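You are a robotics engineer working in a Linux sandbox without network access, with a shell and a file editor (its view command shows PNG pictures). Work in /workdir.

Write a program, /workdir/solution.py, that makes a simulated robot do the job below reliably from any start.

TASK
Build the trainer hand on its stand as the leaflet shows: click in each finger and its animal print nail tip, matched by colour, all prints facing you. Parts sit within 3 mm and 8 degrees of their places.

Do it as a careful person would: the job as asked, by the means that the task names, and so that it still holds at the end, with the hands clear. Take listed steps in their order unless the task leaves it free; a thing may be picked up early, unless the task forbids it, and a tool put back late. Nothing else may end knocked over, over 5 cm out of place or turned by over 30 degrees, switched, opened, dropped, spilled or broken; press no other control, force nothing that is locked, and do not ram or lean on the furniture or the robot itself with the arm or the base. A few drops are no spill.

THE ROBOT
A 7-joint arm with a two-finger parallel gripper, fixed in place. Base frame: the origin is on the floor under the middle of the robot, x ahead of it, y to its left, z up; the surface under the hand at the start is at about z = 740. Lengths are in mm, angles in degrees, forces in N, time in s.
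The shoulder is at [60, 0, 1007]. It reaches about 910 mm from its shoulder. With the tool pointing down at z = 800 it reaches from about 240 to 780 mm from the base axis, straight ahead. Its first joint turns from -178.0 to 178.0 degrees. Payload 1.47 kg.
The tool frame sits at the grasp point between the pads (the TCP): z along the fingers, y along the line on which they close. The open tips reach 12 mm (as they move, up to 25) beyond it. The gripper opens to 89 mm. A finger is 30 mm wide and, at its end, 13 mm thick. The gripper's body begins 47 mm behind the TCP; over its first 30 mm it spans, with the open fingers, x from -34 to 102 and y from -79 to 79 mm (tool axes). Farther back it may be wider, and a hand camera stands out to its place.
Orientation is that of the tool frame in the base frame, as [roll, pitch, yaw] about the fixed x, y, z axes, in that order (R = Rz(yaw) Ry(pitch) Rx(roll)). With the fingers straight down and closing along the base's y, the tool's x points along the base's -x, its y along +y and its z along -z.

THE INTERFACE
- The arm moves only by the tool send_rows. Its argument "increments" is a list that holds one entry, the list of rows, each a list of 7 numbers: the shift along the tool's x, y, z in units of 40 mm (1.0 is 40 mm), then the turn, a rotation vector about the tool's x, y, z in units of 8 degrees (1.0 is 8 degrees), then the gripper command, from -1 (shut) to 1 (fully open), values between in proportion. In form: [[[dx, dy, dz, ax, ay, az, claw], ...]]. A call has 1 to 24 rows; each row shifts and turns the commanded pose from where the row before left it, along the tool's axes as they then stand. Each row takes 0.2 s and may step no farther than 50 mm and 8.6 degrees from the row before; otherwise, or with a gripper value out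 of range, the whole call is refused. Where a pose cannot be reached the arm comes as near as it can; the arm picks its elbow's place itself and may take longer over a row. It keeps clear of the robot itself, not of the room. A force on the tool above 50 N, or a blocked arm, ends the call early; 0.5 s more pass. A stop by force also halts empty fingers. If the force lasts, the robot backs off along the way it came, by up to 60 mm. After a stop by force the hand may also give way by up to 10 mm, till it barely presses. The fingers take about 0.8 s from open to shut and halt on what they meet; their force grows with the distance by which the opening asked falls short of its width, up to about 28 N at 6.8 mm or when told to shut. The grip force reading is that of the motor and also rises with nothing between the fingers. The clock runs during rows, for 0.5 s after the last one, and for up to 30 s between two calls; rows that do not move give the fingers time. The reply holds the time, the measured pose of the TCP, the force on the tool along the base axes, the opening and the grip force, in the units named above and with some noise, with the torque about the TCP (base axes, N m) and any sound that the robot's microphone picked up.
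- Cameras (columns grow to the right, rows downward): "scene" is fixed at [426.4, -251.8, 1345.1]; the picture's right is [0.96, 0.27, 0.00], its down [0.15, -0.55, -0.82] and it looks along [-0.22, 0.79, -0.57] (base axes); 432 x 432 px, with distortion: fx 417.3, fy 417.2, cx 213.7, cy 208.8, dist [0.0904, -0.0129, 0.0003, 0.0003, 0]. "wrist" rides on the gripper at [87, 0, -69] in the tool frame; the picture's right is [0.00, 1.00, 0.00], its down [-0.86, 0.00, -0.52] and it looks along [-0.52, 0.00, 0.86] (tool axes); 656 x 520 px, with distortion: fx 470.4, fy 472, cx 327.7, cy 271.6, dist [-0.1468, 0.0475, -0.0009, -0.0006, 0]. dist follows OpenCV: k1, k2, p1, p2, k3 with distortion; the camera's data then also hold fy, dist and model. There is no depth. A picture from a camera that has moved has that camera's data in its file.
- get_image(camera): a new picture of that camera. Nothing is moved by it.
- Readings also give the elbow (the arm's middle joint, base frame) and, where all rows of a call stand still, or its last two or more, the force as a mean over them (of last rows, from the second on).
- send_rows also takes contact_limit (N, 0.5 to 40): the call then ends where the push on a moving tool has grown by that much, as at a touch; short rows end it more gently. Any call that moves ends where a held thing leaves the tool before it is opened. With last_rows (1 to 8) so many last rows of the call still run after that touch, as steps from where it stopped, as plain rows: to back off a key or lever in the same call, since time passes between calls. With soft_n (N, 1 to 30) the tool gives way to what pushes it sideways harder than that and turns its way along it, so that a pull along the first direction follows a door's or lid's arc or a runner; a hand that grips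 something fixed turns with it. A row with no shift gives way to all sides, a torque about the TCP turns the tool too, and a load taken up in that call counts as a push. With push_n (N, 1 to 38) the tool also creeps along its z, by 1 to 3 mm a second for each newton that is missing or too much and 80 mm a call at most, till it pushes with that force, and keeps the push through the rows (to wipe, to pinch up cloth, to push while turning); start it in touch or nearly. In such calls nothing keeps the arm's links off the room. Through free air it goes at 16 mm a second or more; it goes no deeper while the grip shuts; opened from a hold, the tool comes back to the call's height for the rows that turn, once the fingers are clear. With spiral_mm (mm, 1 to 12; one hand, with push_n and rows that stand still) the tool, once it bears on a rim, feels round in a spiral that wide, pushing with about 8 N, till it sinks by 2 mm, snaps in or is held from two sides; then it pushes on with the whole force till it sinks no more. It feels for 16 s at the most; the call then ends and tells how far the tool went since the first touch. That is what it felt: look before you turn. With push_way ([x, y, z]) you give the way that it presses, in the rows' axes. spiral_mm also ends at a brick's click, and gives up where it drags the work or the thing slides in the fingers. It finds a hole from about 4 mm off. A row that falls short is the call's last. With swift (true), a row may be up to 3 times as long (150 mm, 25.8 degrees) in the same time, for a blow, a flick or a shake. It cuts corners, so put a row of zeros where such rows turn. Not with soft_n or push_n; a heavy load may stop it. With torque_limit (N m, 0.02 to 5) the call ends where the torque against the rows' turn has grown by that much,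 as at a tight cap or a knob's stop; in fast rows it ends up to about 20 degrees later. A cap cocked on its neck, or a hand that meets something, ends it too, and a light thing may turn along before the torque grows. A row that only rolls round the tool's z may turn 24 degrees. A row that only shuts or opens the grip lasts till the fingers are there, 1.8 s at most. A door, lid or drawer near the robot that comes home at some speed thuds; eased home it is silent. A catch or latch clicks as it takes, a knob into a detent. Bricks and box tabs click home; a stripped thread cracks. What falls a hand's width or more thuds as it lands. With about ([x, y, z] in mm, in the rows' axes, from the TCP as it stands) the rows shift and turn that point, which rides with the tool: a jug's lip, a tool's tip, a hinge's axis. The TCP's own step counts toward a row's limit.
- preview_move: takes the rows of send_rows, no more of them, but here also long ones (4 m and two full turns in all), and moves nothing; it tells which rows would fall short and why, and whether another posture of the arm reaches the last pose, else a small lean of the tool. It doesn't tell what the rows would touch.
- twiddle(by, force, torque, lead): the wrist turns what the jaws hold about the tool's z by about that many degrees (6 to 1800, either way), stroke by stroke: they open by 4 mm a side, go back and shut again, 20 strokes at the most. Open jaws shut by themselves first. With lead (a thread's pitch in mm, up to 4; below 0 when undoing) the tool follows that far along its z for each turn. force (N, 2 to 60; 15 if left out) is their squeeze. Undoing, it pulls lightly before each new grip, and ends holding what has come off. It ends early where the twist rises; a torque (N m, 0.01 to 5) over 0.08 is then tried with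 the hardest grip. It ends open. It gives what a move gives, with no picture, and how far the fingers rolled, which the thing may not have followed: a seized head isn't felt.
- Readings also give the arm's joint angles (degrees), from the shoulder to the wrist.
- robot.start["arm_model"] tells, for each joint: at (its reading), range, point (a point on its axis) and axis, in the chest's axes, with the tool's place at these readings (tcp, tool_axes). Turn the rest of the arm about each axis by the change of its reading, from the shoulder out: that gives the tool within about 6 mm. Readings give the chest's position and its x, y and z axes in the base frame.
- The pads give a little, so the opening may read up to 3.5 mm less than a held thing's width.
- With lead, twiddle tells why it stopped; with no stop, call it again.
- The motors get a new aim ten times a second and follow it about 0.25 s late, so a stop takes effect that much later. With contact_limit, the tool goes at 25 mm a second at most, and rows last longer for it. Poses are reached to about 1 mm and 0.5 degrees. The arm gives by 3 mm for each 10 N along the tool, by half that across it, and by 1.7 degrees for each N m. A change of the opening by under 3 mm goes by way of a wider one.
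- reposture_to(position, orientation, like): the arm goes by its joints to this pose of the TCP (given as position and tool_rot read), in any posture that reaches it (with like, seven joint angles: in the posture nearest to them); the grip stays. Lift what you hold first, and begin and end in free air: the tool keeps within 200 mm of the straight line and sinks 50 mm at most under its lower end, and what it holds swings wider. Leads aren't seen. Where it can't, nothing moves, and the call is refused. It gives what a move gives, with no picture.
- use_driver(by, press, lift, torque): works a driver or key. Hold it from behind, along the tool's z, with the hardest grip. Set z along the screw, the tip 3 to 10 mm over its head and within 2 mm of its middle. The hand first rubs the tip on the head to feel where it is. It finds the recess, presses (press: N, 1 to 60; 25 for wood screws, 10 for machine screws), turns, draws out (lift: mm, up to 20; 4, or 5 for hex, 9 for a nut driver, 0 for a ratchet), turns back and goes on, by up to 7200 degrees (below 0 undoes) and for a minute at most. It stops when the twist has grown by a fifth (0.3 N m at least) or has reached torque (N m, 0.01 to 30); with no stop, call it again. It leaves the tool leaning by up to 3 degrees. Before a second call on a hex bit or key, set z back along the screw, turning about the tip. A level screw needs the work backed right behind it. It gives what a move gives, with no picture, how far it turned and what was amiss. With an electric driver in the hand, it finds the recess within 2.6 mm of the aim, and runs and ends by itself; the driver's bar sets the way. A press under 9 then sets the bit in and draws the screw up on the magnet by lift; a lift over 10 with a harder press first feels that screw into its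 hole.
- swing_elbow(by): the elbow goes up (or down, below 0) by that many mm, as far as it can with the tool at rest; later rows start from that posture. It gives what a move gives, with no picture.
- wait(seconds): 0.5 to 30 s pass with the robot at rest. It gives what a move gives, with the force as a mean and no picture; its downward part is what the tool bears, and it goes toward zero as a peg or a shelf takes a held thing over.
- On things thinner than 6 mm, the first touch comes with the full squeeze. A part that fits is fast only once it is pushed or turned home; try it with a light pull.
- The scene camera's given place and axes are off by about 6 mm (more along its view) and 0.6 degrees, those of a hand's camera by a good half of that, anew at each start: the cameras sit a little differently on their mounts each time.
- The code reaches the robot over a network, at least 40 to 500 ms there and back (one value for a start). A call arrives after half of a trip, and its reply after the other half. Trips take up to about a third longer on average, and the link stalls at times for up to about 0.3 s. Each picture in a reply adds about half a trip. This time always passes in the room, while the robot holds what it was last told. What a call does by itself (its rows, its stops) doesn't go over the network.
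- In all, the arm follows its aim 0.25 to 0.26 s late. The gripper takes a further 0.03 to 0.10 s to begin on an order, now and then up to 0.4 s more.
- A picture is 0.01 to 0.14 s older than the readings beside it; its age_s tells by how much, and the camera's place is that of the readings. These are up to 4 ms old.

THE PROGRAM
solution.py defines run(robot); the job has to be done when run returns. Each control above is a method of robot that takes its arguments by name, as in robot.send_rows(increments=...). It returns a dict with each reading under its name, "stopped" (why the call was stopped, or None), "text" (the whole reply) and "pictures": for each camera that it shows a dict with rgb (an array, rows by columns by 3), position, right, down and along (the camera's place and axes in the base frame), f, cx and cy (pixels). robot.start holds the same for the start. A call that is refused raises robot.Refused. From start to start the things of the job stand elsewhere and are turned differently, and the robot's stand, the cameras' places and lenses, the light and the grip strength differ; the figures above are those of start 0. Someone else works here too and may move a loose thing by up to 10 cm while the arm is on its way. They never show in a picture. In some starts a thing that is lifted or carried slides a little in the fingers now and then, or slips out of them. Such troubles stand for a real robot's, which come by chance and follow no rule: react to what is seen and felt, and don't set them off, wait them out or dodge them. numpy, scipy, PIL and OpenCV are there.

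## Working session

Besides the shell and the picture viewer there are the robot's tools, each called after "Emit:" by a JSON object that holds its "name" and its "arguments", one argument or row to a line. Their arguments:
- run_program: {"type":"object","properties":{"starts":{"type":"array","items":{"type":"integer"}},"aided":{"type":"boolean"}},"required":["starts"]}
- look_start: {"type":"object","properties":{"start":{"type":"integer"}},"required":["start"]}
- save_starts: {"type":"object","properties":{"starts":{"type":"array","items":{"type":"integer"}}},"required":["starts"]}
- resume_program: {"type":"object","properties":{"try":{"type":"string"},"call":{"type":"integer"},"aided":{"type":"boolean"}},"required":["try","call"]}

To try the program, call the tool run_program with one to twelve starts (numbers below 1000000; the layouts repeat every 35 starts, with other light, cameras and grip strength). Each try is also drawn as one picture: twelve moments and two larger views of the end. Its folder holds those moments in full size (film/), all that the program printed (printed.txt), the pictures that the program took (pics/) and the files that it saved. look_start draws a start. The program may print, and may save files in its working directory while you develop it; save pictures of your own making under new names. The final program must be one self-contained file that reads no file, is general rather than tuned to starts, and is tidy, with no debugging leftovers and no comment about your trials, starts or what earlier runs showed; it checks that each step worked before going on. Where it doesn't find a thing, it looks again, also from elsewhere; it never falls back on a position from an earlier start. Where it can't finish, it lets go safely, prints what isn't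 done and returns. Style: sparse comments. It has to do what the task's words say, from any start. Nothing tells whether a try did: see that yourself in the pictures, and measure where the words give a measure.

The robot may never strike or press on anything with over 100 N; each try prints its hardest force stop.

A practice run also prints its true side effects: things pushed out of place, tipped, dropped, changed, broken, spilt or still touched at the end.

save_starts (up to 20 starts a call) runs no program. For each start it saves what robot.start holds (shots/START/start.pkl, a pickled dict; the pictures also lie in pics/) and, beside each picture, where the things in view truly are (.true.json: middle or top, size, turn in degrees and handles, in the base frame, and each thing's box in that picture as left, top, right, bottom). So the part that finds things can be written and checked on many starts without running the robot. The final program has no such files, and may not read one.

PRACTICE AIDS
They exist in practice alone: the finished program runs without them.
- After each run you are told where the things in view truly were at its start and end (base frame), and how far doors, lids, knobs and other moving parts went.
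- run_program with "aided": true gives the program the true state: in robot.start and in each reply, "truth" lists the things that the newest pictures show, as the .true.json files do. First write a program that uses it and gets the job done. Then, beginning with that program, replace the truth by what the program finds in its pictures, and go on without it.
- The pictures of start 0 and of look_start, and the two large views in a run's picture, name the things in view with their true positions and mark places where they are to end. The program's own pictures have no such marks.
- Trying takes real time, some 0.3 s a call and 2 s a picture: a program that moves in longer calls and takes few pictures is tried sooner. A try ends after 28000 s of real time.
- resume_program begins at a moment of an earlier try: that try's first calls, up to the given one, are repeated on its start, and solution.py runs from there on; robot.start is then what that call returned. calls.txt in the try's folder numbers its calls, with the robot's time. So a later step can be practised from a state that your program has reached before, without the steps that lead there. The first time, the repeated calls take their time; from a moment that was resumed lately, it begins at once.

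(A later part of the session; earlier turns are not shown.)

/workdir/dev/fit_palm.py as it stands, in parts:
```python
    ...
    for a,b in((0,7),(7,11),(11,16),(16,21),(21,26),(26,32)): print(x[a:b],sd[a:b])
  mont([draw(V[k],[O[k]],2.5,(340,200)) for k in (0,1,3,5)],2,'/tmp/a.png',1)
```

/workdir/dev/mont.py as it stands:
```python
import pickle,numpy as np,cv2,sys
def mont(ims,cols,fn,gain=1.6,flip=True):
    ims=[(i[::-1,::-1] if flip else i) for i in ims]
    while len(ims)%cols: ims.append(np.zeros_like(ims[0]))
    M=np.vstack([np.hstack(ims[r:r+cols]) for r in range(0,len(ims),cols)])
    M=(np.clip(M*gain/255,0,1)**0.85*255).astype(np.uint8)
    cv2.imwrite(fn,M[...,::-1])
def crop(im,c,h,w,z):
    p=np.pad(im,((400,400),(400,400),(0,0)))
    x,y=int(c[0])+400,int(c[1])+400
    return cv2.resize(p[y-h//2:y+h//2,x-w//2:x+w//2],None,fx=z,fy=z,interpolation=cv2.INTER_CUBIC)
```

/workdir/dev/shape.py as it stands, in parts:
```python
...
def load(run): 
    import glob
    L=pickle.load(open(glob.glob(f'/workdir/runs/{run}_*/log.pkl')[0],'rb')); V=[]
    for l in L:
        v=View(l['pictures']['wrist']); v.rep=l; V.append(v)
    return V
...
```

Emit:
{"name": "run_program", "arguments": {
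  "starts": [5,6,13],
  "aided": true
}}

```text
start 5: the program ran to its end; ended at 150 s after 65 calls; force stops 0; side effects: none; picture: runs/007_start5/film.png
truly, at the start (base frame, mm): hand stand middle [331.0, 274.0, 761.0], turned -47.0 degrees; trainer palm middle [291.0, 417.0, 802.0], turned 35.0 degrees; trainer thumb middle [201.0, 352.0, 750.0], turned 84.0 degrees; leopard nail tip middle [474.0, 123.0, 771.0], turned -47.0 degrees; trainer index finger middle [394.0, 535.0, 785.0], turned -57.0 degrees; zebra nail tip middle [402.0, 200.0, 771.0], turned -47.0 degrees; trainer middle finger middle [346.0, 607.0, 789.0], turned -57.0 degrees; tiger nail tip middle [498.0, 97.0, 771.0], turned -47.0 degrees; trainer ring finger middle [419.0, 496.0, 786.0], turned -57.0 degrees; snake nail tip middle [450.0, 148.0, 771.0], turned -47.0 degrees; trainer little finger middle [411.0, 572.0, 749.0], turned 17.0 degrees; cheetah nail tip middle [426.0, 174.0, 771.0], turned -47.0 degrees; tip holder middle [450.0, 149.0, 750.0], turned -47.0 degrees; purple stacking jar middle [684.0, 62.0, 756.0], turned 135.0 degrees; finger holder middle [371.0, 570.0, 750.0], turned -57.0 degrees
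truly, at the end (base frame, mm): hand stand middle [331.0, 274.0, 761.0], turned -47.0 degrees; trainer thumb middle [201.0, 352.0, 750.0], turned 84.0 degrees; leopard nail tip middle [474.0, 123.0, 771.0], turned -47.0 degrees; zebra nail tip middle [402.0, 200.0, 771.0], turned -47.0 degrees; trainer middle finger middle [346.0, 607.0, 789.0], turned -57.0 degrees; tiger nail tip middle [498.0, 97.0, 771.0], turned -47.0 degrees; snake nail tip middle [450.0, 148.0, 771.0], turned -47.0 degrees; cheetah nail tip middle [426.0, 174.0, 771.0], turned -47.0 degrees; tip holder middle [450.0, 149.0, 750.0], turned -47.0 degrees; purple stacking jar middle [684.0, 62.0, 756.0], turned 135.0 degrees; tower lid middle [748.0, 140.0, 747.0], turned 135.0 degrees
  45.  55.] [34.0, 1.9, -0.1, 141.9, 33.9, 45.5, 54.6] [ 0.39 -1.14  0.79]
('hand stand', np.float64(223.0), 35) 12 True 0.04 [ 45.  16.   0. 121.   1.  67.   1.] [41.8, 15.8, 3.0, 120.7, 0.1, 67.2, 1.7] [ 1.04 -0.61  0.19]
('trainer thumb', np.float64(204.0), 80) 13 True 0.07 [ 77.  -4.  -4. 158. -56.  20. 101.] [17.2, -8.2, 57.5, 160.1, -41.1, 14.4, 90.2] [ 1.12 -0.87  0.78]
('trainer thumb', np.float64(384.0), 35) 29 True 0.23 [ 75.  -3.  -4. 156. -60.  20. -78.] [68.8, -3.3, 1.7, 156.1, -60.2, 19.9, -77.4] [ 0.88 -0.97 -0.71]
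('trainer index finger', np.float64(-57.0), 35) 17 True 0.08 [ 68.  52.  -4.  61. -17.  80. -53.] [71.2, 53.2, -9.9, 60.3, -12.6, 80.1, -55.2] [ 1.52  0.36 -1.01]
('trainer index finger', np.float64(123.0), 35) 28 True 0.09 [44. 34.  9. 96. 25. 46. 91.] [70.7, 36.8, -24.8, 93.9, 47.8, 54.3, 78.7] [ 1.58 -0.86 -0.51]
('trainer middle finger', np.float64(-57.0), 50) 26 True 0.07 [ 68.  53.  -2.  58.  -6.  74. -54.] [69.4, 52.8, -5.0, 58.5, -3.8, 73.8, -55.6] [ 1.38 -1.59 -0.51]
('trainer middle finger', np.float64(33.0), 35) 15 True 0.06 [  75.   34.   -9.   98.  -18.   29. -130.] [64.8, 34.1, 2.9, 97.9, -29.2, 31.1, -123.3] [ 1.64 -1.48 -0.91]
('trainer middle finger', np.float64(123.0), 35) 37 True 0.11 [ 52.  40.   9.  87.  23.  46. 100.] [74.5, 41.9, -21.7, 84.8, 46.0, 53.6, 88.5] [ 1.98 -0.36 -1.81]
('trainer middle finger', np.float64(213.0), 50) 12 True 0.03 [63. 56.  1. 52.  4. 80. 30.] [70.3, 57.1, -14.7, 51.5, 16.6, 80.8, 24.5] [ 1.11 -1.08 -1.11]
('trainer ring finger', np.float64(-57.0), 35) 15 True 0.04 [ 65.  46.  -5.  73. -18.  74. -55.] [68.8, 46.0, -10.1, 72.7, -14.6, 73.9, -56.6] [ 0.62 -1.04 -0.31]
('trainer ring finger', np.float64(123.0), 35) 26 True 0.08 [39. 32.  9. 99. 26. 47. 86.] [65.5, 34.1, -23.1, 97.0, 45.7, 54.8, 75.1] [ 1.18 -1.66 -0.51]
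('snake nail tip', np.float64(-47.0), 35) 27 True 0.07 [ 37.   3.  -8. 143. -41.  36. -69.] [54.9, 2.8, -25.9, 143.0, -40.1, 35.2, -70.3] [ 1.61 -2.36 -0.11]
('snake nail tip', np.float64(43.0), 35) 37 True 0.10 [ 24.  -3.   0. 154.  53.   9. 110.] [60.2, -4.1, -36.9, 155.4, 46.3, 7.4, 114.7] [ 0.96 -1.59  1.39]
('snake nail tip', np.float64(133.0), 35) 14 True 0.05 [  5.  13.   5. 127.  23.  56.  42.] [47.0, 16.0, -38.0, 125.7, 34.0, 60.8, 34.1] [ 0.59 -1.14  1.29]
('snake nail tip', np.float64(223.0), 35) 12 True 0.03 [ 27.  20.  -2. 115.  -7.  68. -14.] [50.3, 22.4, -27.8, 114.5, 2.1, 68.0, -21.8] [ 1.44 -2.01  0.79]
wall 147.85541248321533 149.7 1797842006.1220224

start 6: the program ran to its end; ended at 175 s after 68 calls; force stops 0; side effects: none; picture: runs/007_start6/film.png
truly, at the start (base frame, mm): hand stand middle [249.0, 513.0, 761.0], turned 126.0 degrees; trainer palm middle [131.0, 650.0, 802.0], turned 116.0 degrees; trainer thumb middle [319.0, 575.0, 753.0], turned 103.0 degrees; leopard nail tip middle [407.0, 290.0, 771.0], turned -67.0 degrees; trainer index finger middle [390.0, 660.0, 750.0], turned -153.0 degrees; zebra nail tip middle [366.0, 387.0, 771.0], turned -67.0 degrees; trainer middle finger middle [292.0, 681.0, 789.0], turned -45.0 degrees; tiger nail tip middle [421.0, 258.0, 771.0], turned -67.0 degrees; trainer ring finger middle [387.0, 586.0, 786.0], turned -45.0 degrees; snake nail tip middle [393.0, 323.0, 771.0], turned -67.0 degrees; trainer little finger middle [327.0, 646.0, 778.0], turned -45.0 degrees; cheetah nail tip middle [379.0, 355.0, 771.0], turned -67.0 degrees
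truly, at the end (base frame, mm): hand stand middle [249.0, 513.0, 761.0], turned 126.0 degrees; trainer thumb middle [319.0, 575.0, 753.0], turned 103.0 degrees; leopard nail tip middle [407.0, 290.0, 771.0], turned -67.0 degrees; trainer index finger middle [390.0, 660.0, 750.0], turned -153.0 degrees; zebra nail tip middle [366.0, 387.0, 771.0], turned -67.0 degrees; trainer middle finger middle [292.0, 681.0, 789.0], turned -45.0 degrees; tiger nail tip middle [421.0, 258.0, 771.0], turned -67.0 degrees; trainer ring finger middle [387.0, 586.0, 786.0], turned -45.0 degrees; snake nail tip middle [393.0, 323.0, 771.0], turned -67.0 degrees; trainer little finger middle [327.0, 646.0, 778.0], turned -45.0 degrees; cheetah nail tip middle [379.0, 355.0, 771.0], turned -67.0 degrees; tip holder middle [393.0, 323.0, 750.0], turned -67.0 degrees; finger holder middle [324.0, 649.0, 750.0], turned -45.0 degrees
.6, 74.3, -13.7, 67.9, 29.6] [-0.78 -1.9  -1.51]
('trainer thumb', np.float64(403.0), 35) 27 True 0.19 [  77.   31.  -10.  112.  -17.   17. -139.] [31.0, 39.0, 40.3, 107.3, -66.1, 33.8, -108.5] [-0.14 -2.19 -0.71]
('trainer little finger', np.float64(-45.0), 50) 15 True 0.09 [ 71.  63.  -2.  42.  -6.  79. -64.] [59.1, 65.3, 28.6, 41.8, -34.0, 82.4, -55.2] [-0.67 -1.63 -0.41]
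('trainer little finger', np.float64(135.0), 35) 26 True 0.07 [56. 49.  7. 71. 21. 55. 94.] [51.0, 49.3, 14.8, 72.7, 14.7, 53.3, 97.4] [-0.59 -2.61 -0.21]
('trainer middle finger', np.float64(-45.0), 65) 26 True 0.08 [ 67.  58.   2.  52.   5.  68. -69.] [50.6, 61.5, 36.9, 53.3, -28.0, 70.3, -55.6] [-0.41 -3.29 -0.87]
('trainer middle finger', np.float64(45.0), 35) 15 True 0.07 [  79.   42.   -7.   85.  -13.   32. -140.] [44.2, 50.6, 42.3, 82.2, -60.6, 47.7, -116.9] [-1.01 -2.41  0.09]
('trainer middle finger', np.float64(135.0), 35) 37 True 0.10 [60. 52.  7. 64. 20. 57. 99.] [54.9, 52.4, 15.8, 66.3, 12.3, 55.1, 102.7] [ 0.61 -3.81 -2.01]
('trainer middle finger', np.float64(225.0), 65) 14 True 0.06 [73. 51. -1. 65. -3. 59. 29.] [60.5, 52.1, 20.6, 64.8, -21.5, 61.1, 37.8] [-0.29 -1.89 -0.47]
('trainer ring finger', np.float64(-45.0), 35) 15 True 0.04 [ 71.  62.  -6.  45. -17.  84. -63.] [59.5, 62.7, 23.2, 45.4, -41.4, 88.1, -55.5] [ 0.19 -2.89 -1.81]
('trainer ring finger', np.float64(45.0), 35) 12 True 0.04 [  67.   33.   -6.  102.  -10.   22. -153.] [26.3, 42.0, 42.7, 98.6, -58.7, 36.8, -124.5] [-1.11 -2.11 -0.81]
('trainer ring finger', np.float64(135.0), 35) 35 True 0.08 [48. 45.  7. 77. 22. 57. 86.] [44.9, 44.8, 12.1, 78.0, 18.4, 55.8, 88.6] [-0.49 -2.61 -1.51]
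('trainer ring finger', np.float64(225.0), 50) 12 True 0.02 [60. 58.  1. 49.  2. 82. 15.] [52.3, 57.9, 16.8, 50.8, -11.6, 81.3, 20.3] [-0.73 -2.23 -0.71]
('snake nail tip', np.float64(-67.0), 35) 12 True 0.04 [ 59.  20.  -6. 117. -22.  58. -46.] [33.2, 20.8, 22.0, 116.6, -31.9, 62.0, -38.1] [-3.19 -3.33  0.19]
('snake nail tip', np.float64(23.0), 35) 12 True 0.03 [  49.    4.   -7.  146.  -46.   10. -117.] [16.6, 4.7, 24.8, 145.8, -51.5, 11.9, -112.7] [-2.57 -1.99 -0.21]
('snake nail tip', np.float64(113.0), 35) 37 True 0.10 [ 27.  10.   9. 133.  38.  37.  72.] [14.1, 10.1, 22.0, 134.5, 34.8, 35.7, 74.6] [-2.01 -2.67 -0.01]
('snake nail tip', np.float64(203.0), 35) 12 True 0.03 [ 39.  28.   2. 102.   7.  73.  14.] [16.3, 30.4, 27.9, 103.5, -5.5, 71.8, 23.8] [-2.03 -2.61 -1.11]
wall 160.0649127960205 174.4 1797842018.8801887

start 13: the program ran to its end; ended at 73 s after 35 calls; force stops 0; side effects: none; picture: runs/007_start13/film.png
truly, at the start (base frame, mm): hand stand middle [235.0, 319.0, 761.0], turned -64.0 degrees; trainer palm middle [192.0, 493.0, 802.0], turned 139.0 degrees; trainer thumb middle [122.0, 381.0, 750.0], turned 40.0 degrees; leopard nail tip middle [407.0, 184.0, 771.0], turned -58.0 degrees; trainer index finger middle [286.0, 435.0, 750.0], turned 130.0 degrees; zebra nail tip middle [352.0, 274.0, 771.0], turned -58.0 degrees; trainer middle finger middle [292.0, 539.0, 789.0], turned -45.0 degrees; tiger nail tip middle [425.0, 155.0, 771.0], turned -58.0 degrees; trainer ring finger middle [387.0, 445.0, 786.0], turned -45.0 degrees; snake nail tip middle [388.0, 214.0, 771.0], turned -58.0 degrees; trainer little finger middle [320.0, 584.0, 749.0], turned -133.0 degrees; cheetah nail tip middle [370.0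, 244.0, 771.0], turned -58.0 degrees; tip holder middle [389.0, 215.0, 750.0], turned -58.0 degrees; finger holder middle [324.0, 508.0, 750.0], turned -45.0 degrees; purple stacking jar middle [614.0, 62.0, 756.0], turned 135.0 degrees; tower lid middle [677.0, 140.0, 747.0], turned 135.0 degrees
truly, at the end (base frame, mm): hand stand middle [235.0, 319.0, 761.0], turned -64.0 degrees; trainer palm middle [192.0, 493.0, 802.0], turned 139.0 degrees; trainer thumb middle [122.0, 381.0, 750.0], turned 40.0 degrees; leopard nail tip middle [407.0, 184.0, 771.0], turned -58.0 degrees; trainer index finger middle [286.0, 435.0, 750.0], turned 130.0 degrees; zebra nail tip middle [352.0, 274.0, 771.0], turned -58.0 degrees; trainer middle finger middle [292.0, 539.0, 789.0], turned -45.0 degrees; tiger nail tip middle [425.0, 155.0, 771.0], turned -58.0 degrees; trainer ring finger middle [387.0, 445.0, 786.0], turned -45.0 degrees; snake nail tip middle [388.0, 214.0, 771.0], turned -58.0 degrees; trainer little finger middle [320.0, 584.0, 749.0], turned -133.0 degrees; cheetah nail tip middle [370.0, 244.0, 771.0], turned -58.0 degrees; finger holder middle [324.0, 508.0, 750.0], turned -45.0 degrees; trainer hand leaflet middle [468.0, 653.0, 873.0], turned -45.0 degrees; tip holder middle [389.0, 215.0, 750.0], turned -58.0 degrees
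2 True 0.09 [ 98.   8.  -6. 138. -29.  47. -46.] [-21.9, -18.5, 113.7, 139.4, -7.8, 42.3, -62.3] [ 2.46 -1.96  1.49]
('trainer little finger', np.float64(-133.0), 50) 21 True 0.10 [65. 50.  1. 70.  2. 69. 17.] [-85.1, -63.0, 125.5, 67.3, 49.0, 81.3, -3.8] [ 1.9  -2.48  0.79]
no route ('trainer little finger', np.float64(-13.0), 80)
no route ('trainer little finger', np.float64(47.0), 50)
no route ('trainer little finger', np.float64(47.0), 65)
no route ('trainer little finger', np.float64(107.0), 65)
no route ('trainer middle finger', np.float64(45.0), 50)
no route ('trainer middle finger', np.float64(45.0), 65)
no route ('trainer middle finger', np.float64(45.0), 80)
no route ('trainer middle finger', np.float64(225.0), 35)
no route ('trainer middle finger', np.float64(225.0), 50)
no route ('trainer middle finger', np.float64(225.0), 65)
no route ('trainer ring finger', np.float64(-45.0), 35)
no route ('trainer ring finger', np.float64(-45.0), 50)
no route ('trainer ring finger', np.float64(-45.0), 65)
no route ('trainer ring finger', np.float64(-45.0), 80)
no route ('trainer ring finger', np.float64(45.0), 35)
no route ('trainer ring finger', np.float64(45.0), 50)
no route ('trainer ring finger', np.float64(45.0), 65)
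no route ('trainer ring finger', np.float64(45.0), 80)
no route ('trainer ring finger', np.float64(135.0), 35)
no route ('trainer ring finger', np.float64(135.0), 50)
no route ('trainer ring finger', np.float64(135.0), 65)
no route ('trainer ring finger', np.float64(135.0), 80)
no route ('trainer ring finger', np.float64(225.0), 35)
no route ('trainer ring finger', np.float64(225.0), 50)
no route ('trainer ring finger', np.float64(225.0), 65)
no route ('trainer ring finger', np.float64(225.0), 80)
no route ('snake nail tip', np.float64(-58.0), 35)
no route ('snake nail tip', np.float64(-58.0), 50)
no route ('snake nail tip', np.float64(-58.0), 65)
no route ('snake nail tip', np.float64(-58.0), 80)
no route ('snake nail tip', np.float64(32.0), 50)
no route ('snake nail tip', np.float64(32.0), 65)
no route ('snake nail tip', np.float64(32.0), 80)
no route ('snake nail tip', np.float64(122.0), 35)
no route ('snake nail tip', np.float64(122.0), 50)
no route ('snake nail tip', np.float64(122.0), 65)
no route ('snake nail tip', np.float64(122.0), 80)
no route ('snake nail tip', np.float64(212.0), 35)
no route ('snake nail tip', np.float64(212.0), 50)
no route ('snake nail tip', np.float64(212.0), 65)
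wall 90.53160834312439 72.8 1797841950.105802
```

```bash
cd /workdir; grep -h -E "wall|SHORT|no route" runs/00[789]*/printed.txt; head -30 runs/007*/printed.txt
```

```text
no route ('trainer thumb', np.float64(100.0), 35)
no route ('trainer thumb', np.float64(100.0), 50)
no route ('trainer thumb', np.float64(100.0), 65)
no route ('trainer thumb', np.float64(160.0), 35)
no route ('trainer thumb', np.float64(160.0), 50)
no route ('trainer thumb', np.float64(160.0), 65)
no route ('trainer thumb', np.float64(160.0), 80)
no route ('trainer thumb', np.float64(220.0), 80)
no route ('trainer thumb', np.float64(280.0), 35)
no route ('trainer little finger', np.float64(-13.0), 80)
no route ('trainer little finger', np.float64(47.0), 50)
no route ('trainer little finger', np.float64(47.0), 65)
no route ('trainer little finger', np.float64(107.0), 65)
no route ('trainer middle finger', np.float64(45.0), 50)
no route ('trainer middle finger', np.float64(45.0), 65)
no route ('trainer middle finger', np.float64(45.0), 80)
no route ('trainer middle finger', np.float64(225.0), 35)
no route ('trainer middle finger', np.float64(225.0), 50)
no route ('trainer middle finger', np.float64(225.0), 65)
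no route ('trainer ring finger', np.float64(-45.0), 35)
no route ('trainer ring finger', np.float64(-45.0), 50)
no route ('trainer ring finger', np.float64(-45.0), 65)
no route ('trainer ring finger', np.float64(-45.0), 80)
no route ('trainer ring finger', np.float64(45.0), 35)
no route ('trainer ring finger', np.float64(45.0), 50)
no route ('trainer ring finger', np.float64(45.0), 65)
no route ('trainer ring finger', np.float64(45.0), 80)
no route ('trainer ring finger', np.float64(135.0), 35)
no route ('trainer ring finger', np.float64(135.0), 50)
no route ('trainer ring finger', np.float64(135.0), 65)
no route ('trainer ring finger', np.float64(135.0), 80)
no route ('trainer ring finger', np.float64(225.0), 35)
no route ('trainer ring finger', np.float64(225.0), 50)
no route ('trainer ring finger', np.float64(225.0), 65)
no route ('trainer ring finger', np.float64(225.0), 80)
no route ('snake nail tip', np.float64(-58.0), 35)
no route ('snake nail tip', np.float64(-58.0), 50)
no route ('snake nail tip', np.float64(-58.0), 65)
no route ('snake nail tip', np.float64(-58.0), 80)
no route ('snake nail tip', np.float64(32.0), 50)
no route ('snake nail tip', np.float64(32.0), 65)
no route ('snake nail tip', np.float64(32.0), 80)
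no route ('snake nail tip', np.float64(122.0), 35)
no route ('snake nail tip', np.float64(122.0), 50)
no route ('snake nail tip', np.float64(122.0), 65)
no route ('snake nail tip', np.float64(122.0), 80)
no route ('snake nail tip', np.float64(212.0), 35)
no route ('snake nail tip', np.float64(212.0), 50)
no route ('snake nail tip', np.float64(212.0), 65)
wall 90.53160834312439 72.8 1797841950.105802
wall 147.85541248321533 149.7 1797842006.1220224
wall 160.0649127960205 174.4 1797842018.8801887
==> runs/007_start13/printed.txt <==
('survey', 20) 21 True 0.03 [ 23. -21.  -0. 130.  -2.  43.   4.] [16.2, -21.8, 5.8, 130.0, 1.9, 42.4, 1.0] [-0.38 -0.66 -0.04]
('survey', 45) 6 True 0.01 [ 51. -18.  -0. 127.  -4.  42.   8.] [29.6, -20.0, 18.7, 127.2, 6.3, 42.9, 0.3] [-0.34 -3.34  1.56]
('survey', 70) 6 True 0.01 [ 78. -14.  -1. 123.  -6.  42.  11.] [41.8, -16.3, 32.3, 122.9, 8.8, 42.0, 0.4] [ 0.94  0.92 -2.14]
('survey', 92) 6 True 0.01 [100.  -9.  -1. 118.  -6.  42.  11.] [51.7, -13.1, 44.2, 118.4, 9.3, 42.1, 0.5] [-0.27  0.85 -1.44]
('trainer palm', np.float64(139.0), 35) 18 True 0.04 [ 56.   4.   6. 123.  30.  51.  84.] [32.3, 5.0, 30.1, 123.2, 27.4, 50.1, 85.6] [1.35 0.51 0.18]
('trainer palm', np.float64(199.0), 65) 9 True 0.02 [ 78.   7.  -1. 115.  -6.  54.  61.] [42.7, 8.7, 35.8, 115.1, -12.6, 55.1, 65.9] [0.42 0.11 0.95]
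('trainer palm', np.float64(259.0), 35) 9 True 0.03 [76. 42. -0. 64. -1. 99. -3.] [54.5, 47.1, 38.0, 62.7, -23.6, 102.1, 9.4] [ 1.59 -0.75 -1.12]
('trainer palm', np.float64(319.0), 65) 9 True 0.02 [ 71.   8.   2. 114.   7.  56. -70.] [12.2, 17.5, 65.5, 113.8, -12.7, 56.7, -55.8] [ 1.41 -0.17  0.75]
('trainer palm', np.float64(379.0), 35) 9 True 0.03 [ 93.   1.  -6. 128. -31.  46. -91.] [14.1, 4.7, 74.0, 127.0, -36.6, 48.8, -87.5] [ 0.56 -0.16  0.28]
('trainer palm', np.float64(439.0), 65) 9 True 0.02 [ 99.  16. -27. 104.   7.  68. 171.] [15.3, 36.2, 74.5, 101.8, -34.4, 77.1, -159.6] [1.18 0.06 0.35]
('hand stand', np.float64(-64.0), 50) 20 True 0.08 [ 65.  -2.  -2. 145. -10.  43. -44.] [-20.6, -25.5, 85.6, 144.7, 26.0, 46.1, -72.4] [ 0.77 -0.9  -0.31]
('hand stand', np.float64(26.0), 35) 12 True 0.05 [105. -16. -44. 160. -68.  26. -84.] [13.3, -21.9, 61.6, 166.0, 8.4, 8.8, -138.3] [0.47 0.36 0.09]
('hand stand', np.float64(116.0), 35) 38 True 0.12 [ 50.  -9.   4. 157.  48.  29.  76.] [-21.9, -30.6, 74.5, 153.6, 73.9, 53.3, 59.9] [-0.56  0.37 -1.81]
('hand stand', np.float64(206.0), 35) 12 True 0.04 [ 52.  10.   3. 129.  12.  62.  21.] [-61.2, -25.5, 112.1, 127.3, 34.2, 71.3, 2.9] [ 0.63 -0.56  0.39]
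no route ('trainer thumb', np.float64(100.0), 35)
no route ('trainer thumb', np.float64(100.0), 50)
no route ('trainer thumb', np.float64(100.0), 65)
no route ('trainer thumb', np.float64(160.0), 35)
no route ('trainer thumb', np.float64(160.0), 50)
no route ('trainer thumb', np.float64(160.0), 65)
no route ('trainer thumb', np.float64(160.0), 80)
no route ('trainer thumb', np.float64(220.0), 80)
no route ('trainer thumb', np.float64(280.0), 35)
('trainer thumb', np.float64(280.0), 50) 19 True 0.16 [ 82.   6.  -1. 139.  -4.  43. -15.] [-27.6, -16.6, 109.8, 138.8, 18.0, 45.6, -31.8] [ 0.08 -0.34  1.19]
('trainer thumb', np.float64(340.0), 35) 12 True 0.09 [ 98.   8.  -6. 138. -29.  47. -46.] [-21.9, -18.5, 113.7, 139.4, -7.8, 42.3, -62.3] [ 2.46 -1.96  1.49]
('trainer little finger', np.float64(-133.0), 50) 21 True 0.10 [65. 50.  1. 70.  2. 69. 17.] [-85.1, -63.0, 125.5, 67.3, 49.0, 81.3, -3.8] [ 1.9  -2.48  0.79]
no route ('trainer little finger', np.float64(-13.0), 80)
no route ('trainer little finger', np.float64(47.0), 50)
no route ('trainer little finger', np.float64(47.0), 65)
no route ('trainer little finger', np.float64(107.0), 65)

==> runs/007_start5/printed.txt <==
('survey', 20) 21 True 0.03 [ 23. -21.  -0. 130.  -2.  43.   4.] [20.3, -21.4, 2.3, 129.5, -0.5, 42.9, 3.0] [ 0.02 -0.26  0.26]
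('survey', 45) 6 True 0.01 [ 51. -18.  -0. 127.  -4.  42.   8.] [33.4, -19.1, 15.5, 127.0, 4.0, 42.2, 2.3] [ 1.16 -0.54 -0.04]
('survey', 70) 6 True 0.01 [ 78. -14.  -1. 123.  -6.  42.  11.] [45.8, -16.0, 28.7, 122.9, 7.4, 42.1, 1.6] [ 0.04 -0.38  0.26]
('survey', 92) 6 True 0.01 [100.  -9.  -1. 118.  -6.  42.  11.] [57.9, -12.2, 38.5, 118.4, 7.1, 42.2, 1.9] [ 0.63 -0.05  0.06]
('trainer palm', np.float64(35.0), 35) 17 True 0.03 [  69.  -14.   -3.  147.  -27.   29. -127.] [60.2, -13.8, 6.2, 147.1, -23.4, 27.9, -129.5] [ 0.79  0.17 -0.42]
('trainer palm', np.float64(95.0), 65) 38 True 0.07 [ 63.   7.  -1. 113.  -4.  65. 149.] [44.7, 7.6, 18.6, 113.2, -6.2, 64.8, 151.1] [0.16 0.25 0.15]
('trainer palm', np.float64(155.0), 35) 9 True 0.02 [ 41.  11.   6. 113.  24.  66.  60.] [28.4, 11.2, 18.7, 113.0, 21.1, 65.6, 61.5] [0.77 0.12 0.08]
('trainer palm', np.float64(215.0), 65) 9 True 0.02 [ 63.  -0.  -1. 125.  -4.  50.  29.] [35.6, -0.5, 26.5, 125.1, -3.3, 49.7, 28.8] [-0.07 -0.43 -0.15]
('trainer palm', np.float64(275.0), 35) 9 True 0.02 [ 70.  28.  -2.  85.  -9.  88. -25.] [48.1, 31.1, 27.3, 84.4, -21.8, 91.0, -16.2] [ 0.24 -0.59  0.18]
('trainer palm', np.float64(335.0), 65) 9 True 0.02 [  57.    4.    2.  118.    7.   59. -100.] [20.6, 5.0, 38.8, 118.4, 3.1, 58.4, -97.4] [ 0.61 -0.32  0.35]
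('hand stand', np.float64(-47.0), 65) 6 True 0.03 [  38.   -1.    2.  145.   10.   36. -101.] [11.2, -1.0, 28.8, 145.3, 11.2, 36.4, -102.0] [ 0.18 -1.51  0.53]
('hand stand', np.float64(43.0), 50) 12 True 0.05 [  86.   -6.  -42.  152.  -10.   24. -170.] [57.5, -4.4, -12.5, 151.8, -3.1, 24.0, -175.2] [ 0.28 -0.7   0.39]
('hand stand', np.float64(133.0), 35) 37 True 0.14 [ 28.   2.   6. 142.  34.  45.  55.] [34.0, 1.9, -0.1, 141.9, 33.9, 45.5, 54.6] [ 0.39 -1.14  0.79]
('hand stand', np.float64(223.0), 35) 12 True 0.04 [ 45.  16.   0. 121.   1.  67.   1.] [41.8, 15.8, 3.0, 120.7, 0.1, 67.2, 1.7] [ 1.04 -0.61  0.19]
('trainer thumb', np.float64(204.0), 80) 13 True 0.07 [ 77.  -4.  -4. 158. -56.  20. 101.] [17.2, -8.2, 57.5, 160.1, -41.1, 14.4, 90.2] [ 1.12 -0.87  0.78]
('trainer thumb', np.float64(384.0), 35) 29 True 0.23 [ 75.  -3.  -4. 156. -60.  20. -78.] [68.8, -3.3, 1.7, 156.1, -60.2, 19.9, -77.4] [ 0.88 -0.97 -0.71]
('trainer index finger', np.float64(-57.0), 35) 17 True 0.08 [ 68.  52.  -4.  61. -17.  80. -53.] [71.2, 53.2, -9.9, 60.3, -12.6, 80.1, -55.2] [ 1.52  0.36 -1.01]
('trainer index finger', np.float64(123.0), 35) 28 True 0.09 [44. 34.  9. 96. 25. 46. 91.] [70.7, 36.8, -24.8, 93.9, 47.8, 54.3, 78.7] [ 1.58 -0.86 -0.51]
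('trainer middle finger', np.float64(-57.0), 50) 26 True 0.07 [ 68.  53.  -2.  58.  -6.  74. -54.] [69.4, 52.8, -5.0, 58.5, -3.8, 73.8, -55.6] [ 1.38 -1.59 -0.51]
('trainer middle finger', np.float64(33.0), 35) 15 True 0.06 [  75.   34.   -9.   98.  -18.   29. -130.] [64.8, 34.1, 2.9, 97.9, -29.2, 31.1, -123.3] [ 1.64 -1.48 -0.91]
('trainer middle finger', np.float64(123.0), 35) 37 True 0.11 [ 52.  40.   9.  87.  23.  46. 100.] [74.5, 41.9, -21.7, 84.8, 46.0, 53.6, 88.5] [ 1.98 -0.36 -1.81]
('trainer middle finger', np.float64(213.0), 50) 12 True 0.03 [63. 56.  1. 52.  4. 80. 30.] [70.3, 57.1, -14.7, 51.5, 16.6, 80.8, 24.5] [ 1.11 -1.08 -1.11]
('trainer ring finger', np.float64(-57.0), 35) 15 True 0.04 [ 65.  46.  -5.  73. -18.  74. -55.] [68.8, 46.0, -10.1, 72.7, -14.6, 73.9, -56.6] [ 0.62 -1.04 -0.31]
('trainer ring finger', np.float64(123.0), 35) 26 True 0.08 [39. 32.  9. 99. 26. 47. 86.] [65.5, 34.1, -23.1, 97.0, 45.7, 54.8, 75.1] [ 1.18 -1.66 -0.51]
('snake nail tip', np.float64(-47.0), 35) 27 True 0.07 [ 37.   3.  -8. 143. -41.  36. -69.] [54.9, 2.8, -25.9, 143.0, -40.1, 35.2, -70.3] [ 1.61 -2.36 -0.11]
('snake nail tip', np.float64(43.0), 35) 37 True 0.10 [ 24.  -3.   0. 154.  53.   9. 110.] [60.2, -4.1, -36.9, 155.4, 46.3, 7.4, 114.7] [ 0.96 -1.59  1.39]
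('snake nail tip', np.float64(133.0), 35) 14 True 0.05 [  5.  13.   5. 127.  23.  56.  42.] [47.0, 16.0, -38.0, 125.7, 34.0, 60.8, 34.1] [ 0.59 -1.14  1.29]
('snake nail tip', np.float64(223.0), 35) 12 True 0.03 [ 27.  20.  -2. 115.  -7.  68. -14.] [50.3, 22.4, -27.8, 114.5, 2.1, 68.0, -21.8] [ 1.44 -2.01  0.79]
wall 147.85541248321533 149.7 1797842006.1220224

==> runs/007_start6/printed.txt <==
('survey', 20) 21 True 0.03 [ 23. -21.  -0. 130.  -2.  43.   4.] [43.5, -22.7, -18.1, 129.5, -13.5, 43.6, 12.3] [ 0.22 -1.36 -0.24]
('survey', 45) 6 True 0.01 [ 51. -18.  -0. 127.  -4.  42.   8.] [58.0, -18.6, -6.3, 127.1, -7.8, 42.6, 11.2] [-1.04 -0.14 -0.24]
('survey', 70) 6 True 0.02 [ 78. -14.  -1. 123.  -6.  42.  11.] [71.5, -13.9, 5.6, 123.0, -3.5, 41.9, 9.6] [-1.16 -0.08 -0.44]
('survey', 92) 6 True 0.02 [100.  -9.  -1. 118.  -6.  42.  11.] [80.3, -9.8, 18.0, 118.5, -0.4, 41.7, 7.2] [-0.97  0.35 -0.44]
('trainer palm', np.float64(116.0), 65) 20 True 0.04 [ 85.  47.  -1.  53.  -3.  85. 149.] [86.1, 47.3, -2.1, 52.7, -1.6, 85.5, 149.0] [-0.41 -0.69  0.25]
('trainer palm', np.float64(176.0), 35) 9 True 0.03 [69. 47.  5. 59. 20. 81. 73.] [62.4, 47.1, 17.2, 59.9, 11.2, 79.2, 76.3] [-0.05 -0.73 -0.32]
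('trainer palm', np.float64(236.0), 65) 9 True 0.02 [85. 34. -1. 77. -3. 63. 30.] [71.1, 35.3, 19.3, 76.9, -15.5, 64.9, 36.7] [-0.04 -0.36  0.35]
('trainer palm', np.float64(296.0), 65) 8 True 0.03 [ 82.  34.   1.  77.   3.  64. -35.] [60.6, 37.9, 32.0, 76.4, -17.5, 65.6, -23.2] [ 0.01 -0.41  0.45]
('trainer palm', np.float64(356.0), 65) 8 True 0.02 [ 81.  40.   1.  66.   5.  75. -96.] [57.4, 46.7, 41.9, 65.2, -23.5, 77.2, -81.5] [ 0.15 -0.15  0.25]
('trainer palm', np.float64(416.0), 35) 9 True 0.03 [  94.   18.   -6.  109.  -19.   34. -133.] [46.2, 26.2, 48.7, 106.3, -48.6, 44.8, -114.9] [-0.76 -0.37  0.18]
('hand stand', np.float64(126.0), 35) 38 True 0.14 [ 53.  20.  11. 121.  33.  32.  90.] [45.2, 20.9, 19.7, 121.4, 28.6, 30.8, 93.6] [-1.33 -0.78 -0.81]
('hand stand', np.float64(216.0), 35) 12 True 0.04 [63. 42.  2. 79. 10. 80. 26.] [47.3, 44.4, 24.7, 80.2, -4.4, 78.9, 34.7] [-1.42 -1.23 -0.71]
('hand stand', np.float64(306.0), 65) 12 True 0.05 [ 64.  22.   2. 115.   7.  40. -65.] [26.1, 28.8, 43.1, 115.1, -20.7, 42.1, -45.3] [-0.96 -1.69 -0.27]
('hand stand', np.float64(396.0), 35) 14 True 0.07 [  84.   17.  -13.  128.  -33.   19. -113.] [28.9, 24.1, 45.1, 124.6, -63.7, 32.7, -93.4] [-1.98 -1.67 -0.61]
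('trainer thumb', np.float64(223.0), 50) 24 True 0.10 [64. 47.  1. 74.  3. 68. 21.] [50.5, 48.8, 21.6, 74.3, -13.7, 67.9, 29.6] [-0.78 -1.9  -1.51]
('trainer thumb', np.float64(403.0), 35) 27 True 0.19 [  77.   31.  -10.  112.  -17.   17. -139.] [31.0, 39.0, 40.3, 107.3, -66.1, 33.8, -108.5] [-0.14 -2.19 -0.71]
('trainer little finger', np.float64(-45.0), 50) 15 True 0.09 [ 71.  63.  -2.  42.  -6.  79. -64.] [59.1, 65.3, 28.6, 41.8, -34.0, 82.4, -55.2] [-0.67 -1.63 -0.41]
('trainer little finger', np.float64(135.0), 35) 26 True 0.07 [56. 49.  7. 71. 21. 55. 94.] [51.0, 49.3, 14.8, 72.7, 14.7, 53.3, 97.4] [-0.59 -2.61 -0.21]
('trainer middle finger', np.float64(-45.0), 65) 26 True 0.08 [ 67.  58.   2.  52.   5.  68. -69.] [50.6, 61.5, 36.9, 53.3, -28.0, 70.3, -55.6] [-0.41 -3.29 -0.87]
('trainer middle finger', np.float64(45.0), 35) 15 True 0.07 [  79.   42.   -7.   85.  -13.   32. -140.] [44.2, 50.6, 42.3, 82.2, -60.6, 47.7, -116.9] [-1.01 -2.41  0.09]
('trainer middle finger', np.float64(135.0), 35) 37 True 0.10 [60. 52.  7. 64. 20. 57. 99.] [54.9, 52.4, 15.8, 66.3, 12.3, 55.1, 102.7] [ 0.61 -3.81 -2.01]
('trainer middle finger', np.float64(225.0), 65) 14 True 0.06 [73. 51. -1. 65. -3. 59. 29.] [60.5, 52.1, 20.6, 64.8, -21.5, 61.1, 37.8] [-0.29 -1.89 -0.47]
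('trainer ring finger', np.float64(-45.0), 35) 15 True 0.04 [ 71.  62.  -6.  45. -17.  84. -63.] [59.5, 62.7, 23.2, 45.4, -41.4, 88.1, -55.5] [ 0.19 -2.89 -1.81]
('trainer ring finger', np.float64(45.0), 35) 12 True 0.04 [  67.   33.   -6.  102.  -10.   22. -153.] [26.3, 42.0, 42.7, 98.6, -58.7, 36.8, -124.5] [-1.11 -2.11 -0.81]
('trainer ring finger', np.float64(135.0), 35) 35 True 0.08 [48. 45.  7. 77. 22. 57. 86.] [44.9, 44.8, 12.1, 78.0, 18.4, 55.8, 88.6] [-0.49 -2.61 -1.51]
('trainer ring finger', np.float64(225.0), 50) 12 True 0.02 [60. 58.  1. 49.  2. 82. 15.] [52.3, 57.9, 16.8, 50.8, -11.6, 81.3, 20.3] [-0.73 -2.23 -0.71]
('snake nail tip', np.float64(-67.0), 35) 12 True 0.04 [ 59.  20.  -6. 117. -22.  58. -46.] [33.2, 20.8, 22.0, 116.6, -31.9, 62.0, -38.1] [-3.19 -3.33  0.19]
('snake nail tip', np.float64(23.0), 35) 12 True 0.03 [  49.    4.   -7.  146.  -46.   10. -117.] [16.6, 4.7, 24.8, 145.8, -51.5, 11.9, -112.7] [-2.57 -1.99 -0.21]
('snake nail tip', np.float64(113.0), 35) 37 True 0.10 [ 27.  10.   9. 133.  38.  37.  72.] [14.1, 10.1, 22.0, 134.5, 34.8, 35.7, 74.6] [-2.01 -2.67 -0.01]
('snake nail tip', np.float64(203.0), 35) 12 True 0.03 [ 39.  28.   2. 102.   7.  73.  14.] [16.3, 30.4, 27.9, 103.5, -5.5, 71.8, 23.8] [-2.03 -2.61 -1.11]
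```

```bash
cd /workdir/dev; sed -i "s#runs/{run}_\*/log.pkl#runs/{run}*/log.pkl#" shape.py; python3 - <<'E'
from shape import *
ims=[]
for r in ('007_start5','007_start6','007_start13'):
    for i,v in enumerate(load(r)):
        t=v.rep['tag']
        if any(k in t[0] for k in('thumb','index','little')):
            im=crop(v.rgb,(328,272),280,280,1.15).copy()[::-1,::-1].copy(); cv2.putText(im,f"{r[9:]}:{i} {t[0][8:13]} {t[1]:.0f} {t[2]}",(3,18),0,0.6,(255,255,255),1); ims.append(im)
mont(ims,6,'/tmp/a.png',1.5,False)
V=load('007_start6')[:4]
mont([v.rgb for v in V],2,'/tmp/b.png',1.5,False)
E
```

```text
(no output)
```

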